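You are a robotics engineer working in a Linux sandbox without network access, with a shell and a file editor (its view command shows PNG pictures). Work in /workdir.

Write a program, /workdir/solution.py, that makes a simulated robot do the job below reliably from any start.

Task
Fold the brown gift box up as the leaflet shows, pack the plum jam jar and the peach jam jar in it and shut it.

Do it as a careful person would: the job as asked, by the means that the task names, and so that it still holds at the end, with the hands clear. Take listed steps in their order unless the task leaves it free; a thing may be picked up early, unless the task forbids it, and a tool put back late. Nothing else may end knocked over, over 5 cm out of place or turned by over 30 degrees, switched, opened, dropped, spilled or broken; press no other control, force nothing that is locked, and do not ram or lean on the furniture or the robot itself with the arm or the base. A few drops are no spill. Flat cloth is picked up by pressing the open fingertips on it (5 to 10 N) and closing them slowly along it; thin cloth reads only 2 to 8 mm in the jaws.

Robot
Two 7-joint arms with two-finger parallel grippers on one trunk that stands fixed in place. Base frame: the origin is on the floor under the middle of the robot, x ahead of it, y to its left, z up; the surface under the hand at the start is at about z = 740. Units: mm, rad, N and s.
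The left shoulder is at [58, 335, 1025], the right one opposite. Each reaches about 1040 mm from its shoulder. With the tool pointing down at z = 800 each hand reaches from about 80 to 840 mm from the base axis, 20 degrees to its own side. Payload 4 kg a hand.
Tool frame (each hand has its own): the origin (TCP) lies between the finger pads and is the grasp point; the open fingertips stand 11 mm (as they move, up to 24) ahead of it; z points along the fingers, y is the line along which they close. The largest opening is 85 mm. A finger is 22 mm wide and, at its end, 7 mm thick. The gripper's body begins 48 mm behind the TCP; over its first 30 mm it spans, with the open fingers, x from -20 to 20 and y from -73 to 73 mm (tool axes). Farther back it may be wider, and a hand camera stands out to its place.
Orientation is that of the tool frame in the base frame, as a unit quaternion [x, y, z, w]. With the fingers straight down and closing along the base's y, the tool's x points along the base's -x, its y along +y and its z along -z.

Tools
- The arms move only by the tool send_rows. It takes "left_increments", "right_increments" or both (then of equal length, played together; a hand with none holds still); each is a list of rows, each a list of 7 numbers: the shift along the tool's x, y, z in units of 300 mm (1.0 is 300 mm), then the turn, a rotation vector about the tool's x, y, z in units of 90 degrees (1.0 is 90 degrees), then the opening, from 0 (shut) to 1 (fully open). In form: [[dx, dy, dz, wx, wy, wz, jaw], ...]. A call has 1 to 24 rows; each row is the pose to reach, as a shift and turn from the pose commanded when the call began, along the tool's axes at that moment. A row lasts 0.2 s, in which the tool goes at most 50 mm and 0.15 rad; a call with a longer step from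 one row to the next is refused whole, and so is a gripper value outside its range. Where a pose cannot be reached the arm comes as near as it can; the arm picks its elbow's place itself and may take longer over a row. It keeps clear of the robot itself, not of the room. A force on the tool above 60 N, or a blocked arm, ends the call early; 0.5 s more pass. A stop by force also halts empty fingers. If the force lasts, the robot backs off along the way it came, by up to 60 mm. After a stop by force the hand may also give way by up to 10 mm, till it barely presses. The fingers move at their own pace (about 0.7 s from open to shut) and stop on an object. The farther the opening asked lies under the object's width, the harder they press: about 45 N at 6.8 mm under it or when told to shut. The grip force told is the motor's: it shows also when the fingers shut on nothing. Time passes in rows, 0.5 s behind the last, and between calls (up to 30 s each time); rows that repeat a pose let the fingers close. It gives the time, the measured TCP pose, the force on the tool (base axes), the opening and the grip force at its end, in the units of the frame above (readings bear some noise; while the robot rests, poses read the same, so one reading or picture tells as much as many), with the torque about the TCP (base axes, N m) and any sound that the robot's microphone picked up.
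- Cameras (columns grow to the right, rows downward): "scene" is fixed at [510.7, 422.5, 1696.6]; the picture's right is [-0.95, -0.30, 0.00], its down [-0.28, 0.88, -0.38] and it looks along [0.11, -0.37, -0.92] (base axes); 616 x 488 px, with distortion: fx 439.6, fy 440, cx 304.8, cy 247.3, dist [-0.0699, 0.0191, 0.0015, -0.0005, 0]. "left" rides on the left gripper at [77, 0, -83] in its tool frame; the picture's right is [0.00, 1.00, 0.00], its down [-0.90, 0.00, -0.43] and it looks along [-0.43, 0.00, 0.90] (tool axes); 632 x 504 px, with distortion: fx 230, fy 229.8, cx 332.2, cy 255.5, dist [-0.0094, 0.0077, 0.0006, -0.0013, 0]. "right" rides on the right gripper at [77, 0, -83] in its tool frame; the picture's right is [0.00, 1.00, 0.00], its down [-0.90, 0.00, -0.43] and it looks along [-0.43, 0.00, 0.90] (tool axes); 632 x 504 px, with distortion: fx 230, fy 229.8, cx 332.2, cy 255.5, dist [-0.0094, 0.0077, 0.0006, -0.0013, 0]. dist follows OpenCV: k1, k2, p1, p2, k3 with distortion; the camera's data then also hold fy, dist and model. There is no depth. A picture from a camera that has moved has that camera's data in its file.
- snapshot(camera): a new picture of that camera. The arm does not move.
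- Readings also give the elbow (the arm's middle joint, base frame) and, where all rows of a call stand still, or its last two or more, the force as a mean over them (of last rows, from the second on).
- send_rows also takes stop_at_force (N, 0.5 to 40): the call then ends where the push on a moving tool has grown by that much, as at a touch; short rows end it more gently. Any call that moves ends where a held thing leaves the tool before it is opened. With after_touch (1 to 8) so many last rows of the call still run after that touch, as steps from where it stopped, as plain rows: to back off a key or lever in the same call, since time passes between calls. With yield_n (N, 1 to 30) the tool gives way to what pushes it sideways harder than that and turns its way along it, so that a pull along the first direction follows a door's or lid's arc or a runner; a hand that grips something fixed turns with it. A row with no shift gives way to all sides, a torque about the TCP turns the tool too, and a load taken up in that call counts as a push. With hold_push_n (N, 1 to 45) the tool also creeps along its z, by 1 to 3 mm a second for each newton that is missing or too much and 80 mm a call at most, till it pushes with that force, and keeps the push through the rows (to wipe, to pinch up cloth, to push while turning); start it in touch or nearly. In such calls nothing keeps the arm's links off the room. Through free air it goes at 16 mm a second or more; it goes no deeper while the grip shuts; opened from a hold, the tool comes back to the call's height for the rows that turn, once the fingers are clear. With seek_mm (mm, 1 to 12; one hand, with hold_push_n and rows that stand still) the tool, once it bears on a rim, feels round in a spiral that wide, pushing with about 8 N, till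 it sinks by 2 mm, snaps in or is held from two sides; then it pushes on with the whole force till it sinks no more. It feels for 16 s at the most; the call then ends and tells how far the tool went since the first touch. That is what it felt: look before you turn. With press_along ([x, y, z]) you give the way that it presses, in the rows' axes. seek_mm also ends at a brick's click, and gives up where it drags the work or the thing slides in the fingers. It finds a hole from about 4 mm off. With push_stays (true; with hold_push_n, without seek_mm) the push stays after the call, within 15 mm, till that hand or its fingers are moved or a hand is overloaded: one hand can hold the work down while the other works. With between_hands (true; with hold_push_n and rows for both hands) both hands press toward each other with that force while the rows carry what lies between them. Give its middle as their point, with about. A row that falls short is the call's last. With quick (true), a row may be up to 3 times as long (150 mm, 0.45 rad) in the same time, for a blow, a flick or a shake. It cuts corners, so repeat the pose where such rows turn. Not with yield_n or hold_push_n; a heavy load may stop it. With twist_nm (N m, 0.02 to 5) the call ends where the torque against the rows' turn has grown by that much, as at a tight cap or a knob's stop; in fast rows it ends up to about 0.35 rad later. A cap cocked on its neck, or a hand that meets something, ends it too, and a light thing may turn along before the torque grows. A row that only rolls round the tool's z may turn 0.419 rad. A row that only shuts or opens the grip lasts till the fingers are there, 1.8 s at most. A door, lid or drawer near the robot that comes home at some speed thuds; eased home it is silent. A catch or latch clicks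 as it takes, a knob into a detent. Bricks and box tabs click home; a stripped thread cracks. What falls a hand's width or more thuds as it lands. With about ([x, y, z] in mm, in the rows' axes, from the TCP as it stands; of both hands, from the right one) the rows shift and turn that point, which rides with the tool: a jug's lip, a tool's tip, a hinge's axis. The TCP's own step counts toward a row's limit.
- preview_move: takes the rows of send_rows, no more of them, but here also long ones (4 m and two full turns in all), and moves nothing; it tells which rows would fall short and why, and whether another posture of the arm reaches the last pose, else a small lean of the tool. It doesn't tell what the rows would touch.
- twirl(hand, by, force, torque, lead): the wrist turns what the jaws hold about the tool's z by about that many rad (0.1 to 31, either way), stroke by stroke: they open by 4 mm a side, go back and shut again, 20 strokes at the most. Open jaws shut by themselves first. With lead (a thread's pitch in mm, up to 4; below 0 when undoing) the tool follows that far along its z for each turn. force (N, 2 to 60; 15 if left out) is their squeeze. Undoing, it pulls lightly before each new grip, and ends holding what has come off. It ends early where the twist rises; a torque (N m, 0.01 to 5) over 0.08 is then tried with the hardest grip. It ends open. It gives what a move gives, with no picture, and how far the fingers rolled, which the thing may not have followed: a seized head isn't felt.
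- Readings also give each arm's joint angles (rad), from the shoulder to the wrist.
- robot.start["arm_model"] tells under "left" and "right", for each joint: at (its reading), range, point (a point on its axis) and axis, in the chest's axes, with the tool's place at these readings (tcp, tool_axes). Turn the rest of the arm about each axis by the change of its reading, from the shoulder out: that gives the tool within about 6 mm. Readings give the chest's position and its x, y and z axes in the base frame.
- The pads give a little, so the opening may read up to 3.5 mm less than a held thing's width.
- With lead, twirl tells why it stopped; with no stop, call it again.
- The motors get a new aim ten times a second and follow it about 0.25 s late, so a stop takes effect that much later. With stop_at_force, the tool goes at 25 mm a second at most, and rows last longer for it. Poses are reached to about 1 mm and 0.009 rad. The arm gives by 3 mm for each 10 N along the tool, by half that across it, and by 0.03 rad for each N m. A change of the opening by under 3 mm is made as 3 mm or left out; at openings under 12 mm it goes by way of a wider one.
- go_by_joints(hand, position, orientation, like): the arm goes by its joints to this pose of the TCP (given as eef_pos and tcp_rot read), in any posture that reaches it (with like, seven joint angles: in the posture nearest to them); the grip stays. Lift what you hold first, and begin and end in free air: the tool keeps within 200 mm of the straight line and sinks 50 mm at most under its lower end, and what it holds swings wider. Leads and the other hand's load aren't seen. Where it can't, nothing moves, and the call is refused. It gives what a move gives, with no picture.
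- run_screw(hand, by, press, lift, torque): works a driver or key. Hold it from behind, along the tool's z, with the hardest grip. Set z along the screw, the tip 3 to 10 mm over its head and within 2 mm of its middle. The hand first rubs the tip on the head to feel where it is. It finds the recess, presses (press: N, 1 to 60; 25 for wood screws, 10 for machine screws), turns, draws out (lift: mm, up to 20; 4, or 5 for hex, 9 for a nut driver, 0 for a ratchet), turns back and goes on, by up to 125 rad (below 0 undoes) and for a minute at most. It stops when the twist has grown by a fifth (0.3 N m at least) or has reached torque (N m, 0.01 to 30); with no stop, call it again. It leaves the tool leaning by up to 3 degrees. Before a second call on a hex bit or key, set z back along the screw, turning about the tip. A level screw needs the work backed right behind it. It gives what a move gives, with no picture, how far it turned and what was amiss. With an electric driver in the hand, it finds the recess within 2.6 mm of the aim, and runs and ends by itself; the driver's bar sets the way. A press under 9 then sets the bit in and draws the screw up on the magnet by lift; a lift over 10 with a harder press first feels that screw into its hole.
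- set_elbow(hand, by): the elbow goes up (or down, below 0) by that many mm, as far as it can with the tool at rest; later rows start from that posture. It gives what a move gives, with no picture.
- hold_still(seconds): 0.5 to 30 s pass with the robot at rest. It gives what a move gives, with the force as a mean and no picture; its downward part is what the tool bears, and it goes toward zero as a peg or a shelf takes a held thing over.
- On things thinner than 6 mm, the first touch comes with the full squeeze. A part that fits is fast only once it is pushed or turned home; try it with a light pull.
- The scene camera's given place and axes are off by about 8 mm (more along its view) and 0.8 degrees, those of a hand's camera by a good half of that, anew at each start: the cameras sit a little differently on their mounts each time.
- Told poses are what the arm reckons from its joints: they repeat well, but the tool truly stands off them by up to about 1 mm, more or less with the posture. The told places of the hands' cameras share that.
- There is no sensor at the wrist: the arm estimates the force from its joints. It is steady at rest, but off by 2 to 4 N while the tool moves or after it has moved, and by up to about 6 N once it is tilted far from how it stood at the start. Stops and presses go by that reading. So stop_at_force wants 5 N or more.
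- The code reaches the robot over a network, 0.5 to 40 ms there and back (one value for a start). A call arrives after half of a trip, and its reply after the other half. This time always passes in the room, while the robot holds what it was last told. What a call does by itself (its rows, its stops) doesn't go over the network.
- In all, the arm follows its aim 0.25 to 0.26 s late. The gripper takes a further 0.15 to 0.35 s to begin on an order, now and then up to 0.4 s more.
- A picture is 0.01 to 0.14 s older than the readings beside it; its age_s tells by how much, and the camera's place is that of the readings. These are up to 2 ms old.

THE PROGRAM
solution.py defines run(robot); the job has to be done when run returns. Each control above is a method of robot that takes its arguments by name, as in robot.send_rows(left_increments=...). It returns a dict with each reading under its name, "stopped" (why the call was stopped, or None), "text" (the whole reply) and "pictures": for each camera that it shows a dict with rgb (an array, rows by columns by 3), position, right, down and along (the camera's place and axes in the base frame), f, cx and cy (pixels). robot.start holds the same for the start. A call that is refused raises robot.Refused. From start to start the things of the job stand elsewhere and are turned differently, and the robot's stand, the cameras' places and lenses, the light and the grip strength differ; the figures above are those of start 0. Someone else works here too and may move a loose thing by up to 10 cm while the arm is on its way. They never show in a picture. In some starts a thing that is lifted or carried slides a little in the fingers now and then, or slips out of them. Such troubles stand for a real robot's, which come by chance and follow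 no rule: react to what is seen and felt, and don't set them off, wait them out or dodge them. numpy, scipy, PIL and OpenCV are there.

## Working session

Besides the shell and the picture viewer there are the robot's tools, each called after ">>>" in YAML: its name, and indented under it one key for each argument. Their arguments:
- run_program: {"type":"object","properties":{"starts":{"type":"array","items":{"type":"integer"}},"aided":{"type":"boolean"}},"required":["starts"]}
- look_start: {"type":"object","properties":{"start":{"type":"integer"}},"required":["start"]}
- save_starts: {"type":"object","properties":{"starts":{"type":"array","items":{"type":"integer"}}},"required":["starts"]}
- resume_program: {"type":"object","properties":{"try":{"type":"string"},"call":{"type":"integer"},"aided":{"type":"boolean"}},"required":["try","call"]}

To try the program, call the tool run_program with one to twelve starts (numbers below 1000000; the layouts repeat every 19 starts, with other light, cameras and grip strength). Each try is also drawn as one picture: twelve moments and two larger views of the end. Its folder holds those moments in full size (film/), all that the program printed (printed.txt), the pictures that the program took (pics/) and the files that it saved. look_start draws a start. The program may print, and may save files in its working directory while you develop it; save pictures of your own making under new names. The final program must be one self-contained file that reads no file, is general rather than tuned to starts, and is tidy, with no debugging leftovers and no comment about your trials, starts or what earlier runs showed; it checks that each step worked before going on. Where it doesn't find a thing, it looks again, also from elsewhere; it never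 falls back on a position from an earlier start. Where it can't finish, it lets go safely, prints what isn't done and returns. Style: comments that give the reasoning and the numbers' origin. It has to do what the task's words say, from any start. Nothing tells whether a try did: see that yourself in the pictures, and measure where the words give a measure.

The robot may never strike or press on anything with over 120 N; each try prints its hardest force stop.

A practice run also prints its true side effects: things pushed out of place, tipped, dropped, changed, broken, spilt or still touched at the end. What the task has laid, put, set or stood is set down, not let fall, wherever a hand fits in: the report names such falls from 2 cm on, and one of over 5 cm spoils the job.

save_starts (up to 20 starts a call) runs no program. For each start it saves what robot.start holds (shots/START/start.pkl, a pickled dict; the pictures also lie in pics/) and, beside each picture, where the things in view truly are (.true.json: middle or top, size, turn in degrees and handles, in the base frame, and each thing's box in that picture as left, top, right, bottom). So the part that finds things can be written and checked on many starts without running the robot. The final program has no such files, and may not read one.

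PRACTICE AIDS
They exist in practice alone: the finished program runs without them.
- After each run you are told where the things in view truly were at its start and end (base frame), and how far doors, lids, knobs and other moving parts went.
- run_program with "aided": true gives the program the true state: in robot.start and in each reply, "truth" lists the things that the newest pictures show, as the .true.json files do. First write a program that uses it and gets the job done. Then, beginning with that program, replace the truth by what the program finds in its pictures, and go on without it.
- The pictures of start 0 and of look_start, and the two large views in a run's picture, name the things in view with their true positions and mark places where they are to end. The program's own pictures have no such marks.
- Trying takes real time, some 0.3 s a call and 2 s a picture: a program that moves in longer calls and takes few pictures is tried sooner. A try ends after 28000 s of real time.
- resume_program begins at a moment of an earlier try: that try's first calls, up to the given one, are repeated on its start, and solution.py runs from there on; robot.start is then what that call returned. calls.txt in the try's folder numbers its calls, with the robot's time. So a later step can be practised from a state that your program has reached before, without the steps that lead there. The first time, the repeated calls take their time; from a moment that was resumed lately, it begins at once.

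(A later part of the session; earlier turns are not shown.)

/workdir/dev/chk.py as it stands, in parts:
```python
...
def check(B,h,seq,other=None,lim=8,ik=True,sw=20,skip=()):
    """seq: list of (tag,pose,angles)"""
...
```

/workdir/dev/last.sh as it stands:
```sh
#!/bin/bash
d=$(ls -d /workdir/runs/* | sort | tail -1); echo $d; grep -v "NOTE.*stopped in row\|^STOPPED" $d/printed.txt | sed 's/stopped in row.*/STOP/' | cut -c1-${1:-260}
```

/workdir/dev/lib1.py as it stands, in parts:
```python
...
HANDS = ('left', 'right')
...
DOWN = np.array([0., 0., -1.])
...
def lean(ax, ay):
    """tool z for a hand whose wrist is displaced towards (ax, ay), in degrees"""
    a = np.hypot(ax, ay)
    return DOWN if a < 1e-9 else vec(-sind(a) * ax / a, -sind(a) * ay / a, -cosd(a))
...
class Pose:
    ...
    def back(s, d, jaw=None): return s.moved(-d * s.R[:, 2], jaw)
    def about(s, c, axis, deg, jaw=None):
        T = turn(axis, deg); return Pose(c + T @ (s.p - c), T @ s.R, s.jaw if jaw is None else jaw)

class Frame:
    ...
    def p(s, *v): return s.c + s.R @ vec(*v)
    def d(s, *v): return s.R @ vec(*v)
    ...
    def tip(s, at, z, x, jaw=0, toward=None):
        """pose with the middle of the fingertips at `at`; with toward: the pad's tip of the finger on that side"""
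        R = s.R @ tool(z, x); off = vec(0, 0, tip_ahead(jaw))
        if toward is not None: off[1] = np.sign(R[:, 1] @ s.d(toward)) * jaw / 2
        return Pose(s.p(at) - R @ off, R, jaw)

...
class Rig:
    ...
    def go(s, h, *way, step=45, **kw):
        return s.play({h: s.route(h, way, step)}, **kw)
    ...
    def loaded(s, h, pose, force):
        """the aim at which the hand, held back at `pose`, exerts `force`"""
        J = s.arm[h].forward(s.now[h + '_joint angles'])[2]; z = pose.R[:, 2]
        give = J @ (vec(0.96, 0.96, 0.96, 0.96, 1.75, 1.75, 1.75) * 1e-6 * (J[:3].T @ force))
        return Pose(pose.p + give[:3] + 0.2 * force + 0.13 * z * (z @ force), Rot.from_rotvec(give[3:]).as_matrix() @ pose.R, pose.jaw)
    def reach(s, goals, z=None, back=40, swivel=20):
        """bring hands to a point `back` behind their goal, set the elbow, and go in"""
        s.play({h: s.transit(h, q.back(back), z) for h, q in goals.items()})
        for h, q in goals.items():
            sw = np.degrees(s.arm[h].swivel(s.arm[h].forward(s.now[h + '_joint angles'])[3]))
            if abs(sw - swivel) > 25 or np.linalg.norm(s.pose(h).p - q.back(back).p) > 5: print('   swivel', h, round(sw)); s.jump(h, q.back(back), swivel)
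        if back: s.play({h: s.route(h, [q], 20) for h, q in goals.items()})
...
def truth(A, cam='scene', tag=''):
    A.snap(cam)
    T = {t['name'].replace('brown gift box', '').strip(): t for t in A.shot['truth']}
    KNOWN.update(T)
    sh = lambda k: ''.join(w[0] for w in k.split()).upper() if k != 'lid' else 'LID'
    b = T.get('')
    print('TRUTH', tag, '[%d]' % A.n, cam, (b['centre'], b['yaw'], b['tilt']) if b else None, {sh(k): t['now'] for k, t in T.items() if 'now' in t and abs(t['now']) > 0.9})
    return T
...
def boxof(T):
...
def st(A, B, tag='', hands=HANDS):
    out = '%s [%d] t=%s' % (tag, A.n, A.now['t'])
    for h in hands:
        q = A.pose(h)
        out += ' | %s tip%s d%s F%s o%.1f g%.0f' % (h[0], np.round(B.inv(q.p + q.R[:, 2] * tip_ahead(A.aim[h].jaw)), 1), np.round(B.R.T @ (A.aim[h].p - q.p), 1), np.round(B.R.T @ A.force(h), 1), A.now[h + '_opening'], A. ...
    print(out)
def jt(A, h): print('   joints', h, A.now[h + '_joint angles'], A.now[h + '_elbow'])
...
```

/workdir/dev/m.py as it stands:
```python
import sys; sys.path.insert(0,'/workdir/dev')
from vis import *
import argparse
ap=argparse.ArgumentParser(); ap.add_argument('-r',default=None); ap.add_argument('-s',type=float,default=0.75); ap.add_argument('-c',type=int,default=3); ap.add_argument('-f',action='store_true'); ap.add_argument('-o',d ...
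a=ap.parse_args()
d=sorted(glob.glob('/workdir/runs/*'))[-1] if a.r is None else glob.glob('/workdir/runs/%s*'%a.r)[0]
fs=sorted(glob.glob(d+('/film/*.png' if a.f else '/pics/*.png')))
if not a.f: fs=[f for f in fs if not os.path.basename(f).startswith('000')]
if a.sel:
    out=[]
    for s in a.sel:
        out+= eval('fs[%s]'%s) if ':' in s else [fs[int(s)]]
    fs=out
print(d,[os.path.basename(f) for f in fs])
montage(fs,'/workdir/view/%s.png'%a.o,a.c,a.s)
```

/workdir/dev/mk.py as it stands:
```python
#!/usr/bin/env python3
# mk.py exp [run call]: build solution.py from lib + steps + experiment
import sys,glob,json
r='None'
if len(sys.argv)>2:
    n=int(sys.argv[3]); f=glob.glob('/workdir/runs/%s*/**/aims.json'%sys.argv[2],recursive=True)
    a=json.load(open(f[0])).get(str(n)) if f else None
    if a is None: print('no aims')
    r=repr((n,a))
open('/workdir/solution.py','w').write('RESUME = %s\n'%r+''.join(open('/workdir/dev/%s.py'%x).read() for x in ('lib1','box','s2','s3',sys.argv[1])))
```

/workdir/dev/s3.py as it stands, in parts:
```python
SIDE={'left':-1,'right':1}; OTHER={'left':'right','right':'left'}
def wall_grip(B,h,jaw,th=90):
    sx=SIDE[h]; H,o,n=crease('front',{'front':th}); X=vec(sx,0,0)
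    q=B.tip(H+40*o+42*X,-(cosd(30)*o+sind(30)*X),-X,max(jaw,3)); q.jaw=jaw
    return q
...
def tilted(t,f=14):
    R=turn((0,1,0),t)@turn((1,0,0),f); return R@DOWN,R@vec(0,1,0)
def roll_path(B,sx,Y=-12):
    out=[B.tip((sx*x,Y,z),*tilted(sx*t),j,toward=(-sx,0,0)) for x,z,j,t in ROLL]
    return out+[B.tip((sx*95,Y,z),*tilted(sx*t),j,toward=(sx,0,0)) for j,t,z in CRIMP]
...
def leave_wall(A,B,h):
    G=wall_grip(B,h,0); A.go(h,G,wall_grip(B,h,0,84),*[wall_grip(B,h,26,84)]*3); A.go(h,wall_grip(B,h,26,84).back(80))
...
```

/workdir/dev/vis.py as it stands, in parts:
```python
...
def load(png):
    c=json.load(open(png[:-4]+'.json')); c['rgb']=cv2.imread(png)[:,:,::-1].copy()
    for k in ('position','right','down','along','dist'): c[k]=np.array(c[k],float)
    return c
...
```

```bash
cd /workdir; ls runs; ls runs/027*/ runs/027*/pics runs/027*/film; dev/last.sh 330
```

```text
002_start4
003_start3
004_start3
005_start3
006_start3
007_start3
008_start3
009_start3
010_start3
011_start3
012_start3
014_start3
015_start3
016_start3
017_start3
018_start3
019_start3
020_start3
021_start3
022_start3
023_start3
024_start3
025_start3
026_start3
027_start3
runs/027_start3/:
aims.json
calls.txt
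film
film.png
pics
printed.txt
solution.py

runs/027_start3/film:
00_7s.png
01_23s.png
02_38s.png
03_50s.png
04_62s.png
05_77s.png
06_90s.png
07_106s.png
08_121s.png
09_137s.png
10_154s.png
11_166s.png

runs/027_start3/pics:
024_right.json
024_right.png
033_left.json
033_left.png
041_right.json
041_right.png
044_right.json
044_right.png
051_right.json
051_right.png
052_scene.json
052_scene.png
066_left.json
066_left.png
068_left.json
068_left.png
083_right.json
083_right.png
085_right.json
085_right.png
092_right.json
092_right.png
095_right.json
095_right.png
097_right.json
097_right.png
100_right.json
100_right.png
102_right.json
102_right.png
104_right.json
104_right.png
107_right.json
107_right.png
110_left.json
110_left.png
/workdir/runs/027_start3
   table at 0.5
hold [20] t=39.9 | l tip[-128.1   79.5    2. ] d[-0.1 -0.4 -3.5] F[-0.2 -1.   8.3] o30.0 g0 | r tip[31.5 -0.3  4.8] d[  3.4  -7.6 -26.9] F[ 5.   0.2 33.8] o0.0 g23
arc [21] t=43.2 | l tip[-102.3   79.7   43. ] d[ 6.3 -1.7 -5.9] F[-9.5 -0.  12.7] o31.2 g4 | r tip[31.5 -0.3  4.8] d[  3.4  -7.6 -26.9] F[ 5.2  0.2 33.8] o0.0 g23
over [22] t=44.9 | l tip[-59.1  78.6  35.1] d[-0.2  0.1 -0.4] F[-2.5 -0.8  3.9] o30.0 g0 | r tip[31.5 -0.3  4.8] d[  3.4  -7.6 -26.9] F[ 5.1  0.1 33.9] o0.0 g23
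TRUTH  [24] left ([505.0, 225.0, 741.0], -89.0, 0) {'FW': 79.2, 'LBE': 60.4, 'RFE': -1.2, 'LFE': -1.2}
   joints left [-0.326, 1.381, -0.517, 0.414, 0.084, 1.934, 0.185] [449.1, 467.8, 1106.9]
pinch [27] t=52.4 | l tip[-98.8  82.2  15.8] d[ 0.3 -0.1  0.5] F[-0.8  0.5  3.7] o3.0 g28 | r tip[31.4 -0.3  4.8] d[  3.5  -7.6 -26.9] F[ 5.1  0.1 33.9] o0.0 g23
90 [29] t=59.0 | l tip[-107.5   54.5   29.3] d[ 0.5 -0.5  0.4] F[0.6 1.9 5. ] o3.0 g28 | r tip[259.8 -59.9 151.4] d[ 0.9 -0.2 -0.1] F[ 0.3  1.2 -0.2] o0.0 g26
   joints left [-1.044, 1.578, -1.183, 1.286, 0.267, 1.196, 1.806] [264.0, 698.0, 1028.0]
TRUTH  [30] right ([505.0, 226.0, 742.0], -89.0, 0) {'LFE': -1.2, 'BW': 89.3, 'FW': 78.7}
154 [31] t=62.4 | l tip[-104.6   35.5   27.8] d[ 0.9 -2.6 -4.9] F[-1.4  3.2 12.7] o4.9 g29 | r tip[259.9 -59.9 151.4] d[ 0.8 -0.2 -0.1] F[-0.4  1.4  0.8] o0.0 g26
   joints left [-1.187, 1.536, -1.372, 1.703, 0.784, 0.88, 2.513] [208.0, 723.8, 1046.2]
TRUTH  [32] right ([505.0, 225.0, 743.0], -89.0, 2) {'LBE': -33.9, 'LFE': -1.2, 'BW': 146.3, 'FW': 78.5}
82 [34] t=74.5 | l tip[-107.5   55.5   29. ] d[ 0.4 -0.6  0.5] F[0.2 0.2 3.6] o3.0 g28 | r tip[259.8 -59.9 151.4] d[ 0.9 -0.2 -0.1] F[-0.6  0.7  1.2] o0.0 g27
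   joints left [-1.025, 1.571, -1.169, 1.262, 0.253, 1.22, 1.791] [271.1, 694.1, 1030.8]
TRUTH  [37] right ([495.0, 232.0, 741.0], -96.0, 0) {'LBE': 6.6, 'LFE': -1.2, 'BW': 88.0, 'FW': 78.4}
TRUTH  [38] scene ([495.0, 232.0, 741.0], -96.0, 0) {'LBE': 6.6, 'LFE': -1.2, 'BW': 88.0, 'FW': 78.4}
[495.33401949 232.22614371 740.        ] -95.86662339260049
   swivel left 49
   jump left like [-0.84  0.66 -0.56  1.91 -0.08  0.85  2.08] 0.0 got [-0.841, 0.663, -0.571, 1.908, -0.065, 0.852, 2.061] t 82.5 [-0.1  0.2 -0.2]
wall held [42] t=86.3 | l tip[-105.6  -88.9   29. ] d[-0.6  0.3 -0.5] F[-2.2  0.6  2.4] o0.0 g27 | r tip[ 42.3 -53.6  42.9] d[  5.   -3.7 -17.5] F[ 1.   0.1 22.4] o2.7 g29
TRUTH  [48] left ([495.0, 231.0, 741.0], -96.0, 0) {'LBE': 131.4, 'LFE': 90.6, 'FW': 89.7, 'RFE': -1.2, 'BW': 84.4}
TRUTH free [50] left ([495.0, 231.0, 742.0], -96.0, 0) {'FW': 89.6, 'RFE': -1.2, 'BW': 82.3, 'LBE': 75.4, 'LFE': 74.9, 'RBE': -17.7}
wall held [55] t=117.6 | l tip[-42.1 -53.6  41.1] d[ 0.4 -2.2 -7.9] F[-0.1 -0.5 21.6] o2.7 g28 | r tip[106.8 -88.5  28.9] d[-0.6  0.1 -0.4] F[0.4 0.1 0.8] o0.0 g27
TRUTH  [61] right ([496.0, 234.0, 742.0], -96.0, 0) {'RBE': 128.2, 'RFE': 89.3, 'LFE': 74.8, 'FW': 90.1, 'LBE': 75.3, 'BW': 87.7}
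TRUTH free [63] right ([496.0, 234.0, 742.0], -96.0, 0) {'LFE': 74.8, 'FW': 90.1, 'LBE': 75.3, 'BW': 84.8, 'RBE': 73.6, 'RFE': 76.5}
   swivel right 59
   jump right like [-0.21  1.11 -0.54  2.31  0.65 -0.73 -0.78] 0.0 got [-0.223, 1.122, -0.565, 2.313, 0.627, -0.726, -0.75] t 145.5 [0.8 0.9 0.3]
   joints right [-0.223, 1.122, -0.565, 2.313, 0.627, -0.726, -0.75] [426.9, -419.9, 1211.1]
tipped [66] t=147.1 | l tip[-52.  -54.   51.9] d[ 0.1 -0.  -0.4] F[0.4 1.7 2.1] o2.7 g28 | r tip[249.1 -11.2  19.9] d[ 0.9 -0.7  0.1] F[0.2 1.4 0.5] o0.0 g27
under [68] t=150.0 | l tip[-42.6 -53.5  41. ] d[ 0.1 -1.7 -8.6] F[-2.   0.3 22.3] o2.7 g28 | r tip[194.2 -11.7  18.5] d[-0.2 -0.2 -0.4] F[1.3 2.8 0.6] o0.0 g27
TRUTH  [69] right ([496.0, 233.0, 742.0], -96.0, 0) {'RIW': 9.6, 'LFE': 74.7, 'RWT': 10.4, 'FW': 89.8, 'ROW': 13.7, 'LBE': 75.2, 'RFE': 76.5, 'BW': 84.6, 'RBE': 73.5, 'LWT': 1.2}
roll 9 [70] t=154.4 | r tip[ 72.2 -11.2  51.3] d[-0.8 -0.8 -2.2] F[3.9 1.5 4.6] o59.3 g2
TRUTH  [71] right ([496.0, 233.0, 741.0], -96.0, 0) {'RWT': 56.9, 'RIW': 37.6, 'RFE': 90.0, 'ROW': 90.4, 'LFE': 74.7, 'FW': 89.7, 'RBE': 93.1, 'LBE': 75.2, 'BW': 78.1, 'LWT': 1.2}
roll 11 [72] t=155.5 | r tip[ 73.9 -11.6  42.2] d[-0.1 -0.5 -0.5] F[1.1 0.6 2.8] o44.1 g2
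TRUTH  [73] right ([496.0, 233.0, 742.0], -96.0, 0) {'RWT': 67.9, 'RIW': 51.5, 'RFE': 89.6, 'ROW': 90.1, 'LFE': 74.7, 'FW': 89.7, 'RBE': 94.8, 'LBE': 75.2, 'BW': 78.4, 'LWT': 1.2}
roll 13 [75] t=157.8 | r tip[ 77.3 -11.7  34.1] d[ 0.7 -0.3 -2.6] F[ 0.3 -0.5  3. ] o35.0 g1
TRUTH  [76] right ([496.0, 233.0, 742.0], -96.0, 0) {'RWT': 66.9, 'RIW': 75.0, 'RFE': 89.4, 'ROW': 88.2, 'LFE': 74.7, 'RBE': 89.2, 'FW': 89.6, 'LBE': 75.2, 'BW': 78.6, 'LWT': 1.2}
roll 16 [77] t=159.5 | r tip[ 85.5 -10.9  26.2] d[ 1.3 -1.  -4.2] F[0.7 0.4 6.2] o16.7 g4
TRUTH  [78] right ([496.0, 233.0, 742.0], -96.0, 0) {'RFE': 89.4, 'RIW': 107.1, 'RWT': 62.3, 'ROW': 89.4, 'LFE': 74.7, 'RBE': 89.3, 'FW': 89.6, 'LBE': 75.2, 'BW': 79.0, 'LWT': 1.2}
   joints right [1.11, 0.934, 0.284, 1.293, -0.023, 0.803, -1.044] [216.1, -28.0, 1273.0]
squeezed [79] t=161.0 | l tip[-42.8 -53.3  40.9] d[ 0.4 -0.4  0.2] F[-1.7  0.   2.4] o2.7 g28 | r tip[ 88.9 -11.2  25.3] d[ 0.8 -0.8 -3. ] F[ 1.4 -0.9  4.9] o9.1 g26
TRUTH  [80] right ([496.0, 233.0, 742.0], -96.0, 0) {'RFE': 89.8, 'RIW': 118.4, 'RWT': 61.3, 'ROW': 90.3, 'RBE': 89.9, 'LFE': 74.7, 'FW': 89.6, 'LBE': 75.2, 'BW': 79.7, 'LWT': 1.2}
TRUTH free [82] right ([496.0, 233.0, 742.0], -96.0, 0) {'LFE': 74.7, 'FW': 89.5, 'RIW': 63.0, 'RWT': 35.4, 'RFE': 85.9, 'LBE': 75.2, 'ROW': 49.5, 'RBE': 78.0, 'BW': 80.1, 'LWT': 1.2}
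TRUTH  [85] left ([495.0, 232.0, 741.0], -96.0, 0) {'RIW': 63.0, 'RFE': 77.4, 'LFE': 74.7, 'RWT': 35.4, 'ROW': 49.1, 'RBE': 77.8, 'FW': 79.5, 'LBE': 75.2}
```

View /workdir/start0/pics/000_scene.png

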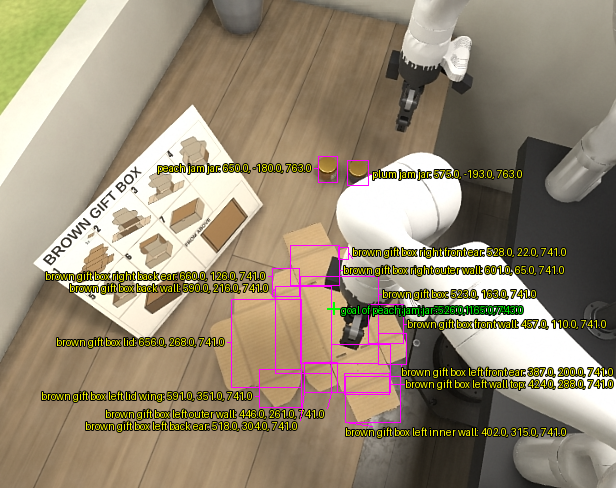

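```bash
cd /workdir; python3 dev/m.py -r 027 -s 0.8 -c 3 -- -7: ; cat runs/027*/calls.txt | tail -22 | cut -c1-150; python3 - <<'E'
import json
t=json.load(open('/workdir/shots/3/pics/000_scene.true.json'))
for x in (t if isinstance(t,list) else t['things']): print(x)
E
```

```text
/workdir/runs/027_start3 ['095_right.png', '097_right.png', '100_right.png', '102_right.png', '104_right.png', '107_right.png', '110_left.png']
64 142.5 s send_rows
65 145.5 s go_by_joints
66 147.1 s send_rows
67 148.3 s send_rows
68 150.0 s send_rows
69 150.1 s snapshot
70 154.4 s send_rows
71 154.5 s snapshot
72 155.5 s send_rows
73 155.5 s snapshot
74 157.1 s send_rows
75 157.8 s send_rows
76 157.8 s snapshot
77 159.5 s send_rows
78 159.6 s snapshot
79 161.0 s send_rows
80 161.1 s snapshot
81 163.4 s send_rows
82 163.5 s snapshot
83 165.4 s send_rows
84 166.4 s send_rows
85 166.4 s snapshot
{'name': 'brown gift box', 'centre': [572.0, 196.0, 741.0], 'size': [186.0, 108.0, 3.0], 'yaw': -90.0, 'tilt': 0, 'foot_top_z': [740.0, 743.0], 'box': [170, 254, 257, 310]}
{'name': 'plum jam jar', 'centre': [549.0, -171.0, 763.0], 'size': [48.0, 48.0, 46.0], 'yaw': -87.0, 'tilt': 0, 'foot_top_z': [740.0, 786.0], 'box': [374, 270, 399, 294]}
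{'name': 'brown gift box inside', 'top': [576.0, 196.0, 743.0], 'size': [142.0, 81.0], 'yaw': -90.0}
{'name': 'peach jam jar', 'centre': [636.0, -196.0, 763.0], 'size': [48.0, 48.0, 46.0], 'yaw': -86.0, 'tilt': 0, 'foot_top_z': [740.0, 786.0], 'box': [382, 229, 408, 254]}
{'name': 'brown gift box left front ear', 'centre': [488.0, 310.0, 741.0], 'handles': [[492.0, 328.0, 741.0]], 'moves': 'turns', 'axis': [1.0, 0.0, 0.0], 'pivot': [486.0, 287.0, 741.0], 'now': -0.0, 'shut_open': [90.0, 0.0], 'box': [148, 310, 172, 334]}
{'name': 'brown gift box front wall', 'centre': [487.0, 197.0, 741.0], 'moves': 'turns', 'axis': [0.0, 1.0, 0.0], 'pivot': [518.0, 196.0, 741.0], 'now': 0.0, 'shut_open': [90.0, 0.0], 'box': [172, 304, 257, 338]}
{'name': 'brown gift box left outer wall', 'centre': [573.0, 321.0, 741.0], 'moves': 'turns', 'axis': [1.0, 0.0, 0.0], 'pivot': [573.0, 290.0, 741.0], 'now': -0.0, 'shut_open': [90.0, 0.0], 'box': [141, 258, 170, 310]}
{'name': 'brown gift box left wall top', 'centre': [573.0, 356.0, 741.0], 'moves': 'turns', 'axis': [1.0, 0.0, 0.0], 'pivot': [573.0, 353.0, 741.0], 'now': 0.0, 'shut_open': [90.0, 0.0], 'box': [137, 261, 141, 308]}
{'name': 'brown gift box left inner wall', 'centre': [573.0, 390.0, 741.0], 'handles': [[573.0, 414.0, 741.0]], 'moves': 'turns', 'axis': [1.0, 0.0, 0.0], 'pivot': [573.0, 359.0, 741.0], 'now': 0.0, 'shut_open': [90.0, 0.0], 'box': [108, 261, 138, 308]}
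{'name': 'brown gift box right inner wall', 'centre': [571.0, 2.0, 741.0], 'handles': [[571.0, -21.0, 741.0]], 'moves': 'turns', 'axis': [-1.0, 0.0, 0.0], 'pivot': [571.0, 33.0, 741.0], 'now': 0.0, 'shut_open': [90.0, 0.0], 'box': [289, 254, 320, 302]}
{'name': 'brown gift box right front ear', 'centre': [487.0, 83.0, 741.0], 'handles': [[491.0, 65.0, 741.0]], 'moves': 'turns', 'axis': [-1.0, 0.0, 0.0], 'pivot': [485.0, 107.0, 741.0], 'now': -0.0, 'shut_open': [90.0, 0.0], 'box': [255, 305, 280, 334]}
{'name': 'brown gift box left back ear', 'centre': [657.0, 310.0, 741.0], 'handles': [[653.0, 328.0, 741.0]], 'moves': 'turns', 'axis': [1.0, 0.0, 0.0], 'pivot': [659.0, 286.0, 741.0], 'now': 0.0, 'shut_open': [90.0, 0.0], 'box': [148, 230, 172, 258]}
{'name': 'brown gift box back wall', 'centre': [658.0, 196.0, 741.0], 'moves': 'turns', 'axis': [0.0, -1.0, 0.0], 'pivot': [626.0, 196.0, 741.0], 'now': -0.0, 'shut_open': [90.0, 0.0], 'box': [171, 225, 255, 258]}
{'name': 'brown gift box right wall top', 'centre': [571.0, 36.0, 741.0], 'moves': 'turns', 'axis': [-1.0, 0.0, 0.0], 'pivot': [571.0, 40.0, 741.0], 'now': 0.0, 'shut_open': [90.0, 0.0], 'box': [285, 254, 290, 302]}
{'name': 'brown gift box right outer wall', 'centre': [571.0, 71.0, 741.0], 'moves': 'turns', 'axis': [-1.0, 0.0, 0.0], 'pivot': [572.0, 103.0, 741.0], 'now': -0.0, 'shut_open': [90.0, 0.0], 'box': [256, 252, 288, 305]}
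{'name': 'brown gift box right back ear', 'centre': [656.0, 82.0, 741.0], 'handles': [[652.0, 64.0, 741.0]], 'moves': 'turns', 'axis': [-1.0, 0.0, 0.0], 'pivot': [658.0, 106.0, 741.0], 'now': 0.0, 'shut_open': [90.0, 0.0], 'box': [254, 227, 278, 253]}
```

View /workdir/view/a.png

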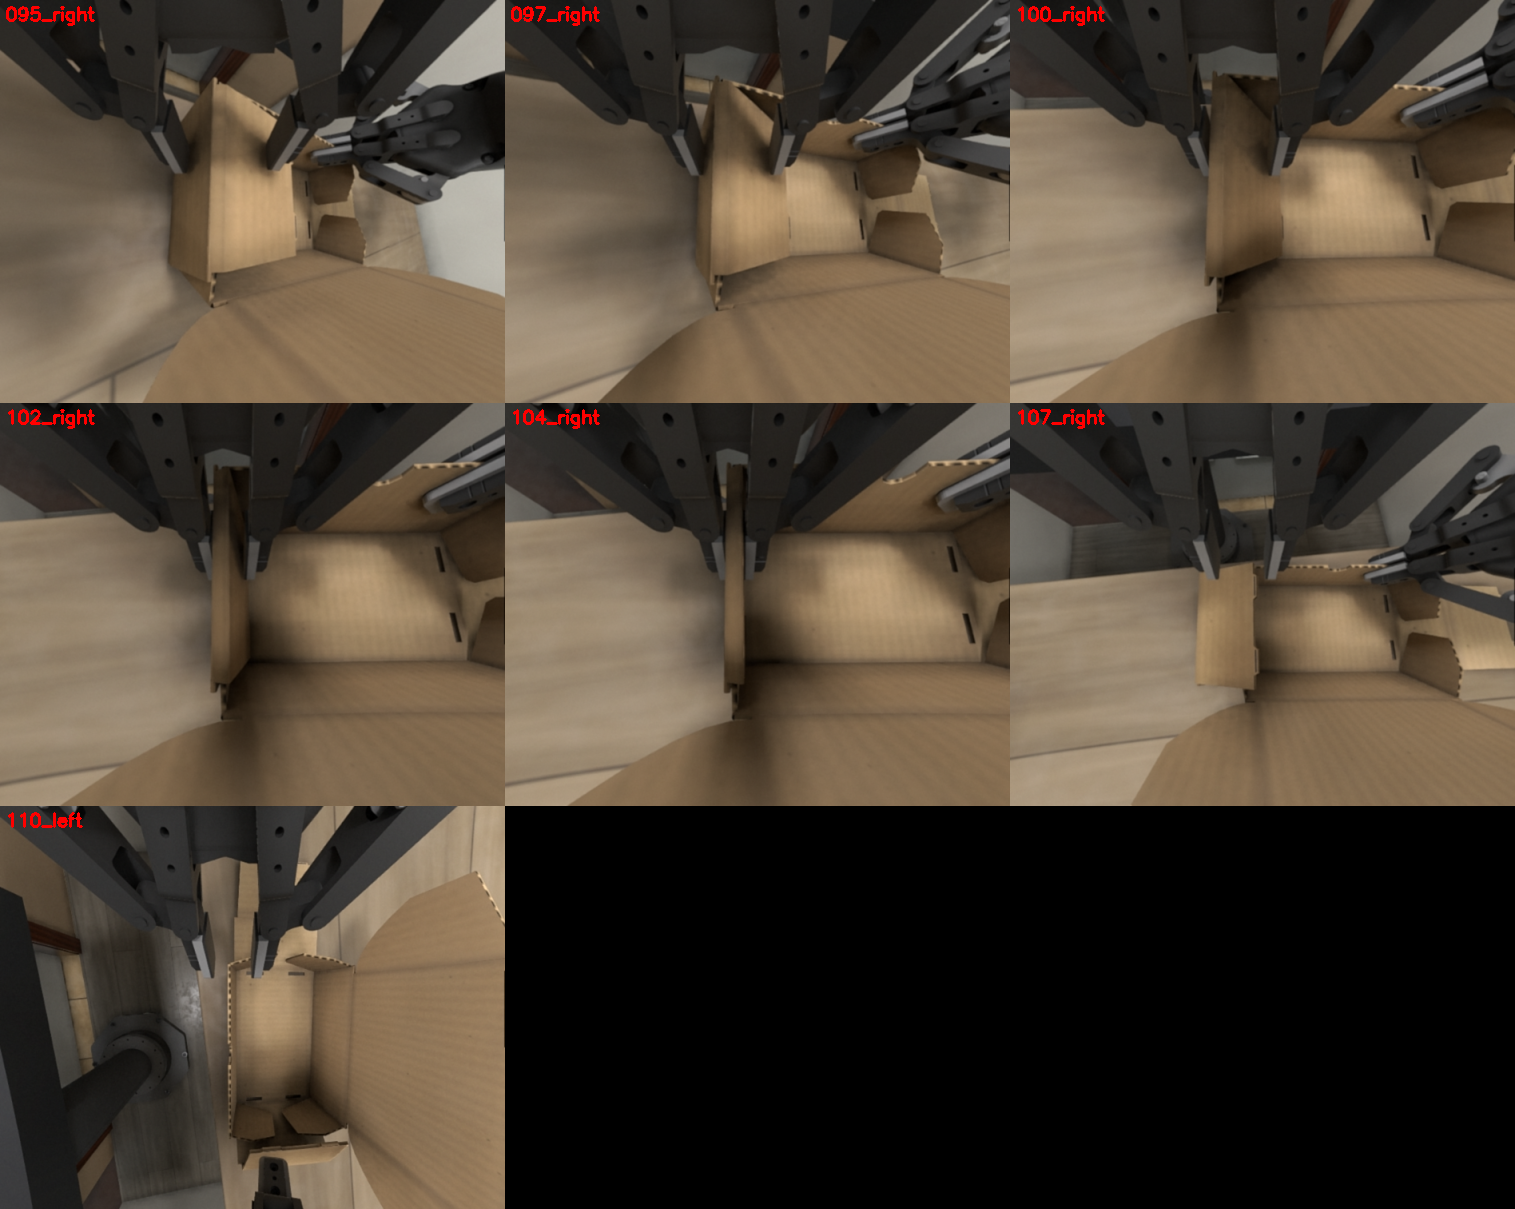

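```bash
cd /workdir; cat >> dev/s3.py <<'E'
def end_grip(B,h,jaw,X=90,z=26,Y=11):
    q=B.tip((SIDE[h]*X,Y,z),lean(0,-35),(0,1,0),max(jaw,3)); q.jaw=jaw
    return q
def take_ears(A,B,h):
    A.reach({h:end_grip(B,h,44,96,32)},back=70,swivel=20); jt(A,h)
    A.go(h,end_grip(B,h,28,94,32),end_grip(B,h,14,92,32),end_grip(B,h,0,90,32),end_grip(B,h,0,90,32)); st(A,B,'ears pinched',[h]); truth(A,h)
    for z in (26,20,14):
        A.go(h,end_grip(B,h,0,90,z),step=3); st(A,B,'down',[h]); truth(A,h)
E
cat > dev/e14.py <<'E'
def run(robot):
    A=Rig(robot); B=Frame(496,233.5,-96)
    leave_wall(A,B,'left'); B=boxof(truth(A,'left')); print(B.c,B.yaw)
    take_ears(A,B,'left'); truth(A,'right')
E
cat > dev/t2.py <<'E'
exec(open('/workdir/dev/chk.py').read()); exec(open('/workdir/dev/s3.py').read())
for B in (Frame(496,233,-96),Frame(490,220,-90),Frame(470,200,-90)):
  for h in HANDS:
    a={'front':85,'back':90,**{(k,s):90 for k in ('front ear','back ear') for s in (-1,1)}}
    check(B,h,[('open',end_grip(B,h,44,96,32),a),('back',end_grip(B,h,44,96,32).back(70),a),('shut',end_grip(B,h,3,90,18),a)],lim=10)
E
python3 dev/t2.py; python3 dev/mk.py e14 027 63
```

```text
open |  q[-0.5  0.8 -0.6  2.4  2.8  0.6 -2.5] sw22 w[ 329  347 1044]
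back | MISS 18 q[-0.9  0.8 -1.2  2.4  2.   0.7 -1.7] sw43 w[ 311  354 1112]
shut | MISS 2 q[-0.5  0.8 -0.7  2.4  2.7  0.7 -2.4] sw28 w[ 329  341 1032] | f+/front earL -0.0 | f+/back earL -0.0 | f-/front earL 0.0 | f-/back earL 0.0 | link/front earL 2.0 | body/front earL 4.6
open |  q[ 0.9  1.  -0.4  1.5  1.3  1.  -2.1] sw20 w[ 308  156 1044]
back |  q[ 0.9  0.9 -0.4  1.5  1.2  1.  -2. ] sw20 w[ 268  160 1101]
shut |  q[ 0.9  1.  -0.4  1.5  1.3  0.9 -2.1] sw20 w[ 307  162 1031] | f+/front earR -0.0 | f+/back earR -0.0 | f-/front earR -0.0 | f-/back earR -0.0 | link/front earR 2.0 | body/front earR 4.6
open | MISS 11 q[-0.6  1.  -1.   2.4  2.3  0.9 -2.1] sw44 w[ 326  315 1049]
back | MISS 29 q[-0.8  0.8 -1.3  2.4  1.9  0.9 -1.9] sw46 w[ 308  313 1120]
shut | MISS 12 q[-0.6  1.  -1.   2.4  2.3  1.  -2.1] sw46 w[ 326  308 1037] | f+/front earL 0.0 | f+/back earL 0.0 | f-/front earL -0.0 | f-/back earL -0.0 | link/front earL 2.0 | body/front earL 4.6
open |  q[ 0.8  0.9 -0.4  1.6  1.4  0.9 -2.1] sw20 w[ 311  124 1044]
back |  q[ 0.9  0.8 -0.5  1.6  1.2  0.9 -2. ] sw20 w[ 271  124 1101]
shut |  q[ 0.8  1.  -0.4  1.6  1.4  0.9 -2.1] sw20 w[ 310  130 1031] | f+/front earR -0.0 | f+/back earR -0.0 | f-/front earR 0.0 | f-/back earR 0.0 | link/front earR 2.0 | body/front earR 4.6
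open | MISS 24 q[-0.6  1.  -1.1  2.4  2.1  1.1 -2. ] sw53 w[ 322  291 1055]
back | MISS 40 q[-0.7  0.8 -1.3  2.4  1.8  0.9 -1.9] sw47 w[ 301  286 1128]
shut | MISS 25 q[-0.6  1.1 -1.1  2.4  2.2  1.1 -2.1] sw55 w[ 322  283 1042] | f+/front earL 0.0 | f+/back earL 0.0 | f-/front earL -0.0 | f-/back earL -0.0 | link/front earL 2.0 | body/front earL 4.6
open |  q[ 0.8  0.9 -0.4  1.7  1.4  0.9 -2.2] sw20 w[ 291  104 1044]
back |  q[ 0.8  0.8 -0.5  1.7  1.3  0.9 -2.1] sw20 w[ 251  104 1101]
shut |  q[ 0.8  0.9 -0.4  1.7  1.4  0.9 -2.2] sw20 w[ 290  110 1031] | f+/front earR -0.0 | f+/back earR -0.0 | f-/front earR 0.0 | f-/back earR 0.0 | link/front earR 2.0 | body/front earR 4.6
```

```bash
cd /workdir; python3 - <<'E'
s=open('dev/s3.py').read()
s=s[:s.index('def end_grip')]
s+='''def end_grip(B,h,jaw,X=90,z=26,Y=11,t=36):
    q=B.tip((SIDE[h]*X,Y,z),lean(0,-t),(0,-1,0),max(jaw,3)); q.jaw=jaw
    return q
def take_ears(A,B,h):
    A.reach({h:end_grip(B,h,44,96,28)},back=70,swivel=20); jt(A,h)
    A.go(h,end_grip(B,h,28,94,28),end_grip(B,h,14,92,28),end_grip(B,h,0,90,28),end_grip(B,h,0,90,28)); st(A,B,'ears pinched',[h]); truth(A,h)
    for z in (22,16,10):
        A.go(h,end_grip(B,h,0,90,z),step=3); st(A,B,'down',[h]); truth(A,h)
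'''
open('dev/s3.py','w').write(s)
E
cat > dev/e14.py <<'E'
def run(robot):
    A=Rig(robot); B=Frame(496,233.5,-96)
    take_ears(A,B,'right'); leave_wall(A,B,'left'); truth(A,'left')
E
cat > dev/t2.py <<'E'
exec(open('/workdir/dev/chk.py').read()); exec(open('/workdir/dev/s3.py').read())
for B in (Frame(496,233,-96),Frame(470,200,-90)):
  for h in HANDS:
    t=36 if h=='right' else 20
    a={'front':90,'back':90,**{(k,s):90 for k in ('front ear','back ear') for s in (-1,1)}}
    check(B,h,[('open',end_grip(B,h,44,96,28,t=t),a),('back',end_grip(B,h,44,96,28,t=t).back(70),a),('shut',end_grip(B,h,3,90,18,t=t),a)],lim=10,other=wall_grip(B,OTHER[h],3))
E
python3 dev/t2.py; python3 dev/mk.py e14 027 63
```

```text
open |  q[-0.4  0.7 -0.5  2.2  1.6  0.3  1.8] sw20 w[ 404  339 1079] | other 66
back |  q[-0.6  0.5 -0.7  2.2  1.   0.3  2.3] sw20 w[ 381  342 1145] | other 45
shut |  q[-0.4  0.7 -0.5  2.2  1.7  0.3  1.7] sw20 w[ 403  333 1072] | f+/front earL -0.0 | f+/back earL -0.0 | f-/front earL -0.0 | f-/back earL -0.0 | link/front earL 2.0 | other 60
open |  q[ 0.9  1.  -0.4  1.5  1.3  1.   1. ] sw20 w[ 303  157 1036] | other 67
back |  q[ 0.9  0.9 -0.4  1.5  1.2  1.   1.1] sw20 w[ 262  161 1093] | other 49
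shut |  q[ 0.9  1.  -0.4  1.5  1.3  1.   1. ] sw20 w[ 303  163 1028] | f+/front earR -0.0 | f+/back earR -0.0 | f-/front earR -0.0 | f-/back earR -0.0 | link/front 5.2 | link/front earR 2.0 | body/front 5.2 | body/front earR 4.0 | other 62
open |  q[-0.3  0.6 -0.6  2.3  1.8  0.4  1.3] sw20 w[ 368  296 1079] | other 66
back |  q[-0.5  0.5 -0.8  2.3  1.2  0.4  1.8] sw20 w[ 344  296 1145] | other 45
shut |  q[-0.3  0.7 -0.6  2.3  1.9  0.4  1.2] sw20 w[ 367  290 1072] | f+/front earL -0.0 | f+/back earL -0.0 | f-/front earL 0.0 | f-/back earL 0.0 | link/front earL 2.0 | other 60
open |  q[ 0.8  0.9 -0.4  1.7  1.4  0.9  0.9] sw20 w[ 286  104 1036] | other 67
back |  q[ 0.9  0.8 -0.5  1.7  1.3  0.9  1. ] sw20 w[ 245  104 1093] | other 49
shut |  q[ 0.8  0.9 -0.4  1.7  1.4  0.9  0.9] sw20 w[ 285  110 1028] | f+/front earR 0.0 | f+/back earR 0.0 | f-/front earR -0.0 | f-/back earR -0.0 | link/front 5.2 | link/front earR 2.0 | body/front 5.2 | body/front earR 4.0 | other 62
```

>>> resume_program:
  try: "027_start3"
  call: 63
  aided: true

```text
start 3: the program ran to its end; ended at 166 s after 14 calls; force stops 0; side effects: gift box right front ear is still touched; gift box right back ear is still touched; picture: runs/028_start3/film.png
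truly, at the start (base frame, mm): brown gift box middle [572.0, 196.0, 741.0], turned -90.0 degrees; plum jam jar middle [549.0, -171.0, 763.0], turned -87.0 degrees; brown gift box inside top [576.0, 196.0, 743.0], turned -90.0 degrees; peach jam jar middle [636.0, -196.0, 763.0], turned -86.0 degrees; brown gift box left front ear middle [488.0, 310.0, 741.0], turned to -0.0 degrees (shut 90.0, open 0.0); brown gift box front wall middle [487.0, 197.0, 741.0], turned to 0.0 degrees (shut 90.0, open 0.0); brown gift box left outer wall middle [573.0, 321.0, 741.0], turned to -0.0 degrees (shut 90.0, open 0.0); brown gift box left wall top middle [573.0, 356.0, 741.0], turned to 0.0 degrees (shut 90.0, open 0.0); brown gift box left inner wall middle [573.0, 390.0, 741.0], turned to 0.0 degrees (shut 90.0, open 0.0); brown gift box right inner wall middle [571.0, 2.0, 741.0], turned to 0.0 degrees (shut 90.0, open 0.0); brown gift box right front ear middle [487.0, 83.0, 741.0], turned to -0.0 degrees (shut 90.0, open 0.0); brown gift box left back ear middle [657.0, 310.0, 741.0], turned to 0.0 degrees (shut 90.0, open 0.0); brown gift box back wall middle [658.0, 196.0, 741.0], turned to -0.0 degrees (shut 90.0, open 0.0); brown gift box right wall top middle [571.0, 36.0, 741.0], turned to 0.0 degrees (shut 90.0, open 0.0); brown gift box right outer wall middle [571.0, 71.0, 741.0], turned to -0.0 degrees (shut 90.0, open 0.0); brown gift box right back ear middle [656.0, 82.0, 741.0], turned to 0.0 degrees (shut 90.0, open 0.0)
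truly, at the end (base frame, mm): brown gift box middle [494.0, 235.0, 741.0], turned -94.0 degrees; plum jam jar middle [549.0, -171.0, 763.0], turned -87.0 degrees; brown gift box inside top [498.0, 235.0, 743.0], turned -94.0 degrees; peach jam jar middle [636.0, -196.0, 763.0], turned -86.0 degrees; brown gift box right front ear middle [457.0, 149.0, 772.0], turned to 93.0 degrees (shut 90.0, open 0.0); brown gift box right back ear middle [520.0, 144.0, 773.0], turned to 92.5 degrees (shut 90.0, open 0.0); brown gift box right outer wall middle [485.0, 111.0, 742.0], turned to 0.0 degrees (shut 90.0, open 0.0); brown gift box right wall top middle [482.0, 76.0, 742.0], turned to 0.5 degrees (shut 90.0, open 0.0); brown gift box right lid wing middle [549.0, 126.0, 857.0], turned to 0.0 degrees (shut 90.0, open 0.0); brown gift box front wall middle [440.0, 239.0, 773.0], turned to 89.8 degrees (shut 90.0, open 0.0); brown gift box left front ear middle [470.0, 334.0, 772.0], turned to 74.8 degrees (shut 90.0, open 0.0); brown gift box back wall middle [550.0, 231.0, 773.0], turned to 85.6 degrees (shut 90.0, open 0.0); brown gift box right inner wall middle [479.0, 42.0, 742.0], turned to -0.1 degrees (shut 90.0, open 0.0); brown gift box left lid wing middle [565.0, 336.0, 857.0], turned to 0.0 degrees (shut 90.0, open 0.0); brown gift box lid middle [557.0, 231.0, 857.0], turned to -0.3 degrees (shut 90.0, open 0.0); brown gift box left back ear middle [534.0, 329.0, 773.0], turned to 75.3 degrees (shut 90.0, open 0.0)
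truly, parts that move: brown gift box left front ear turns from 90 (shut) to 0 (open) degrees: -0 at the start, -1.2 to 131.2 on the way, 74.8 at the end; brown gift box front wall turns from 90 (shut) to 0 (open) degrees: 0 at the start, 0 to 90.2 on the way, 89.8 at the end; brown gift box left outer wall turns from 90 (shut) to 0 (open) degrees: -0 at the start, -0 to 2.6 on the way, 0 at the end; brown gift box left wall top turns from 90 (shut) to 0 (open) degrees: 0 at the start, 0 to 0.6 on the way, 0.5 at the end; brown gift box left inner wall turns from 90 (shut) to 0 (open) degrees: 0 at the start, 0 to 0.1 on the way, 0.1 at the end; brown gift box right inner wall turns from 90 (shut) to 0 (open) degrees: 0 at the start, -0.1 to 0 on the way, -0.1 at the end; brown gift box right front ear turns from 90 (shut) to 0 (open) degrees: -0 at the start, -1.2 to 133.8 on the way, 93 at the end; brown gift box left back ear turns from 90 (shut) to 0 (open) degrees: 0 at the start, -37.4 to 132.4 on the way, 75.3 at the end
   swivel right -14
   jump right like [ 0.93  0.87 -0.44  1.52 -1.95 -1.04 -2.08] 0.0 got [0.934, 0.869, -0.422, 1.515, -1.962, -1.03, -2.068] t 156.4 [ 0.6 -0.4 -0.2]
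   joints right [0.897, 0.979, -0.367, 1.48, -1.88, -0.932, -2.103] [281.9, -60.9, 1261.1]
ears pinched [67] t=159.6 | r tip[90.5 11.3 27.9] d[-0.5 -0.4  0.1] F[-0.5  0.3  0.2] o2.7 g28
TRUTH  [68] right ([496.0, 234.0, 742.0], -96.0, 0) {'RFE': 90.4, 'RBE': 90.3, 'LFE': 74.8, 'FW': 90.0, 'LBE': 75.3, 'BW': 84.5}
down [69] t=160.6 | r tip[90.2 11.3 27.8] d[-0.2 -0.4 -5.8] F[ 2.5 -1.4  9.1] o2.7 g28
TRUTH  [70] right ([496.0, 234.0, 741.0], -96.0, 0) {'RFE': 90.8, 'RBE': 90.6, 'LFE': 74.8, 'FW': 90.1, 'LBE': 75.3, 'BW': 84.6}
down [71] t=161.5 | r tip[89.3 11.5 28.1] d[  0.6  -0.5 -12. ] F[ 4.9 -2.9 17.8] o3.0 g28
TRUTH  [72] right ([496.0, 234.0, 741.0], -96.0, 0) {'RFE': 92.1, 'RBE': 91.9, 'LFE': 74.8, 'FW': 90.1, 'LBE': 75.3, 'BW': 84.7}
down [73] t=162.5 | r tip[88.4 11.  27.4] d[  1.5   0.1 -17.2] F[ 7.  -4.9 24.3] o3.4 g28
TRUTH  [74] right ([496.0, 234.0, 741.0], -96.0, 0) {'RFE': 93.2, 'RBE': 93.0, 'LFE': 74.8, 'FW': 90.2, 'LBE': 75.3, 'BW': 85.1}
TRUTH  [77] left ([494.0, 235.0, 741.0], -94.0, 0) {'RFE': 93.0, 'RBE': 92.5, 'FW': 89.8, 'LFE': 74.8, 'BW': 85.6, 'LBE': 75.3}
```

```bash
cd /workdir; cat >> dev/s3.py <<'E'
def side(A,B,h,G):
    sx=SIDE[h]; o=OTHER[h]; P=roll_path(B,sx)
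    tipped=lambda t: G.about(B.p(-sx*94,0,0),B.d(0,-sx,0),t)
    A.reach({h:P[0]},back=0,swivel=30); jt(A,h)
    A.go(o,G,*[tipped(t) for t in (3,6,9,12)]); st(A,B,'tipped')
    A.go(h,P[1],step=20); A.go(o,*[tipped(t) for t in (9,6,3,0)],A.loaded(o,G,DOWN*10),A.loaded(o,G,DOWN*20)); st(A,B,'under'); truth(A,h)
    for a,b in ((2,9),(9,11),(11,13),(13,15),(15,16)):
        A.go(h,*P[a:b],step=10); st(A,B,'roll %d'%b,[h]); truth(A,h)
    jt(A,h)
    for j,z in ((12.5,18),(0,18)):
        q=B.tip((sx*89.7,-12,z),*tilted(0),max(j,9.7)); q.jaw=j
        A.go(h,q,q); st(A,B,'squeezed'); truth(A,h)
    q.jaw=30; A.go(h,q,q,q,q.back(90)); truth(A,h,'free')
E
cat > dev/e15.py <<'E'
def run(robot):
    A=Rig(robot); B=Frame(494,235,-94.2)
    G=end_grip(B,'right',0,90,28); A.go('right',G); B=boxof(truth(A,'left')); print(B.c,B.yaw); st(A,B)
    side(A,B,'left',G)
E
python3 dev/mk.py e15 028 77
```

```text
(no output)
```

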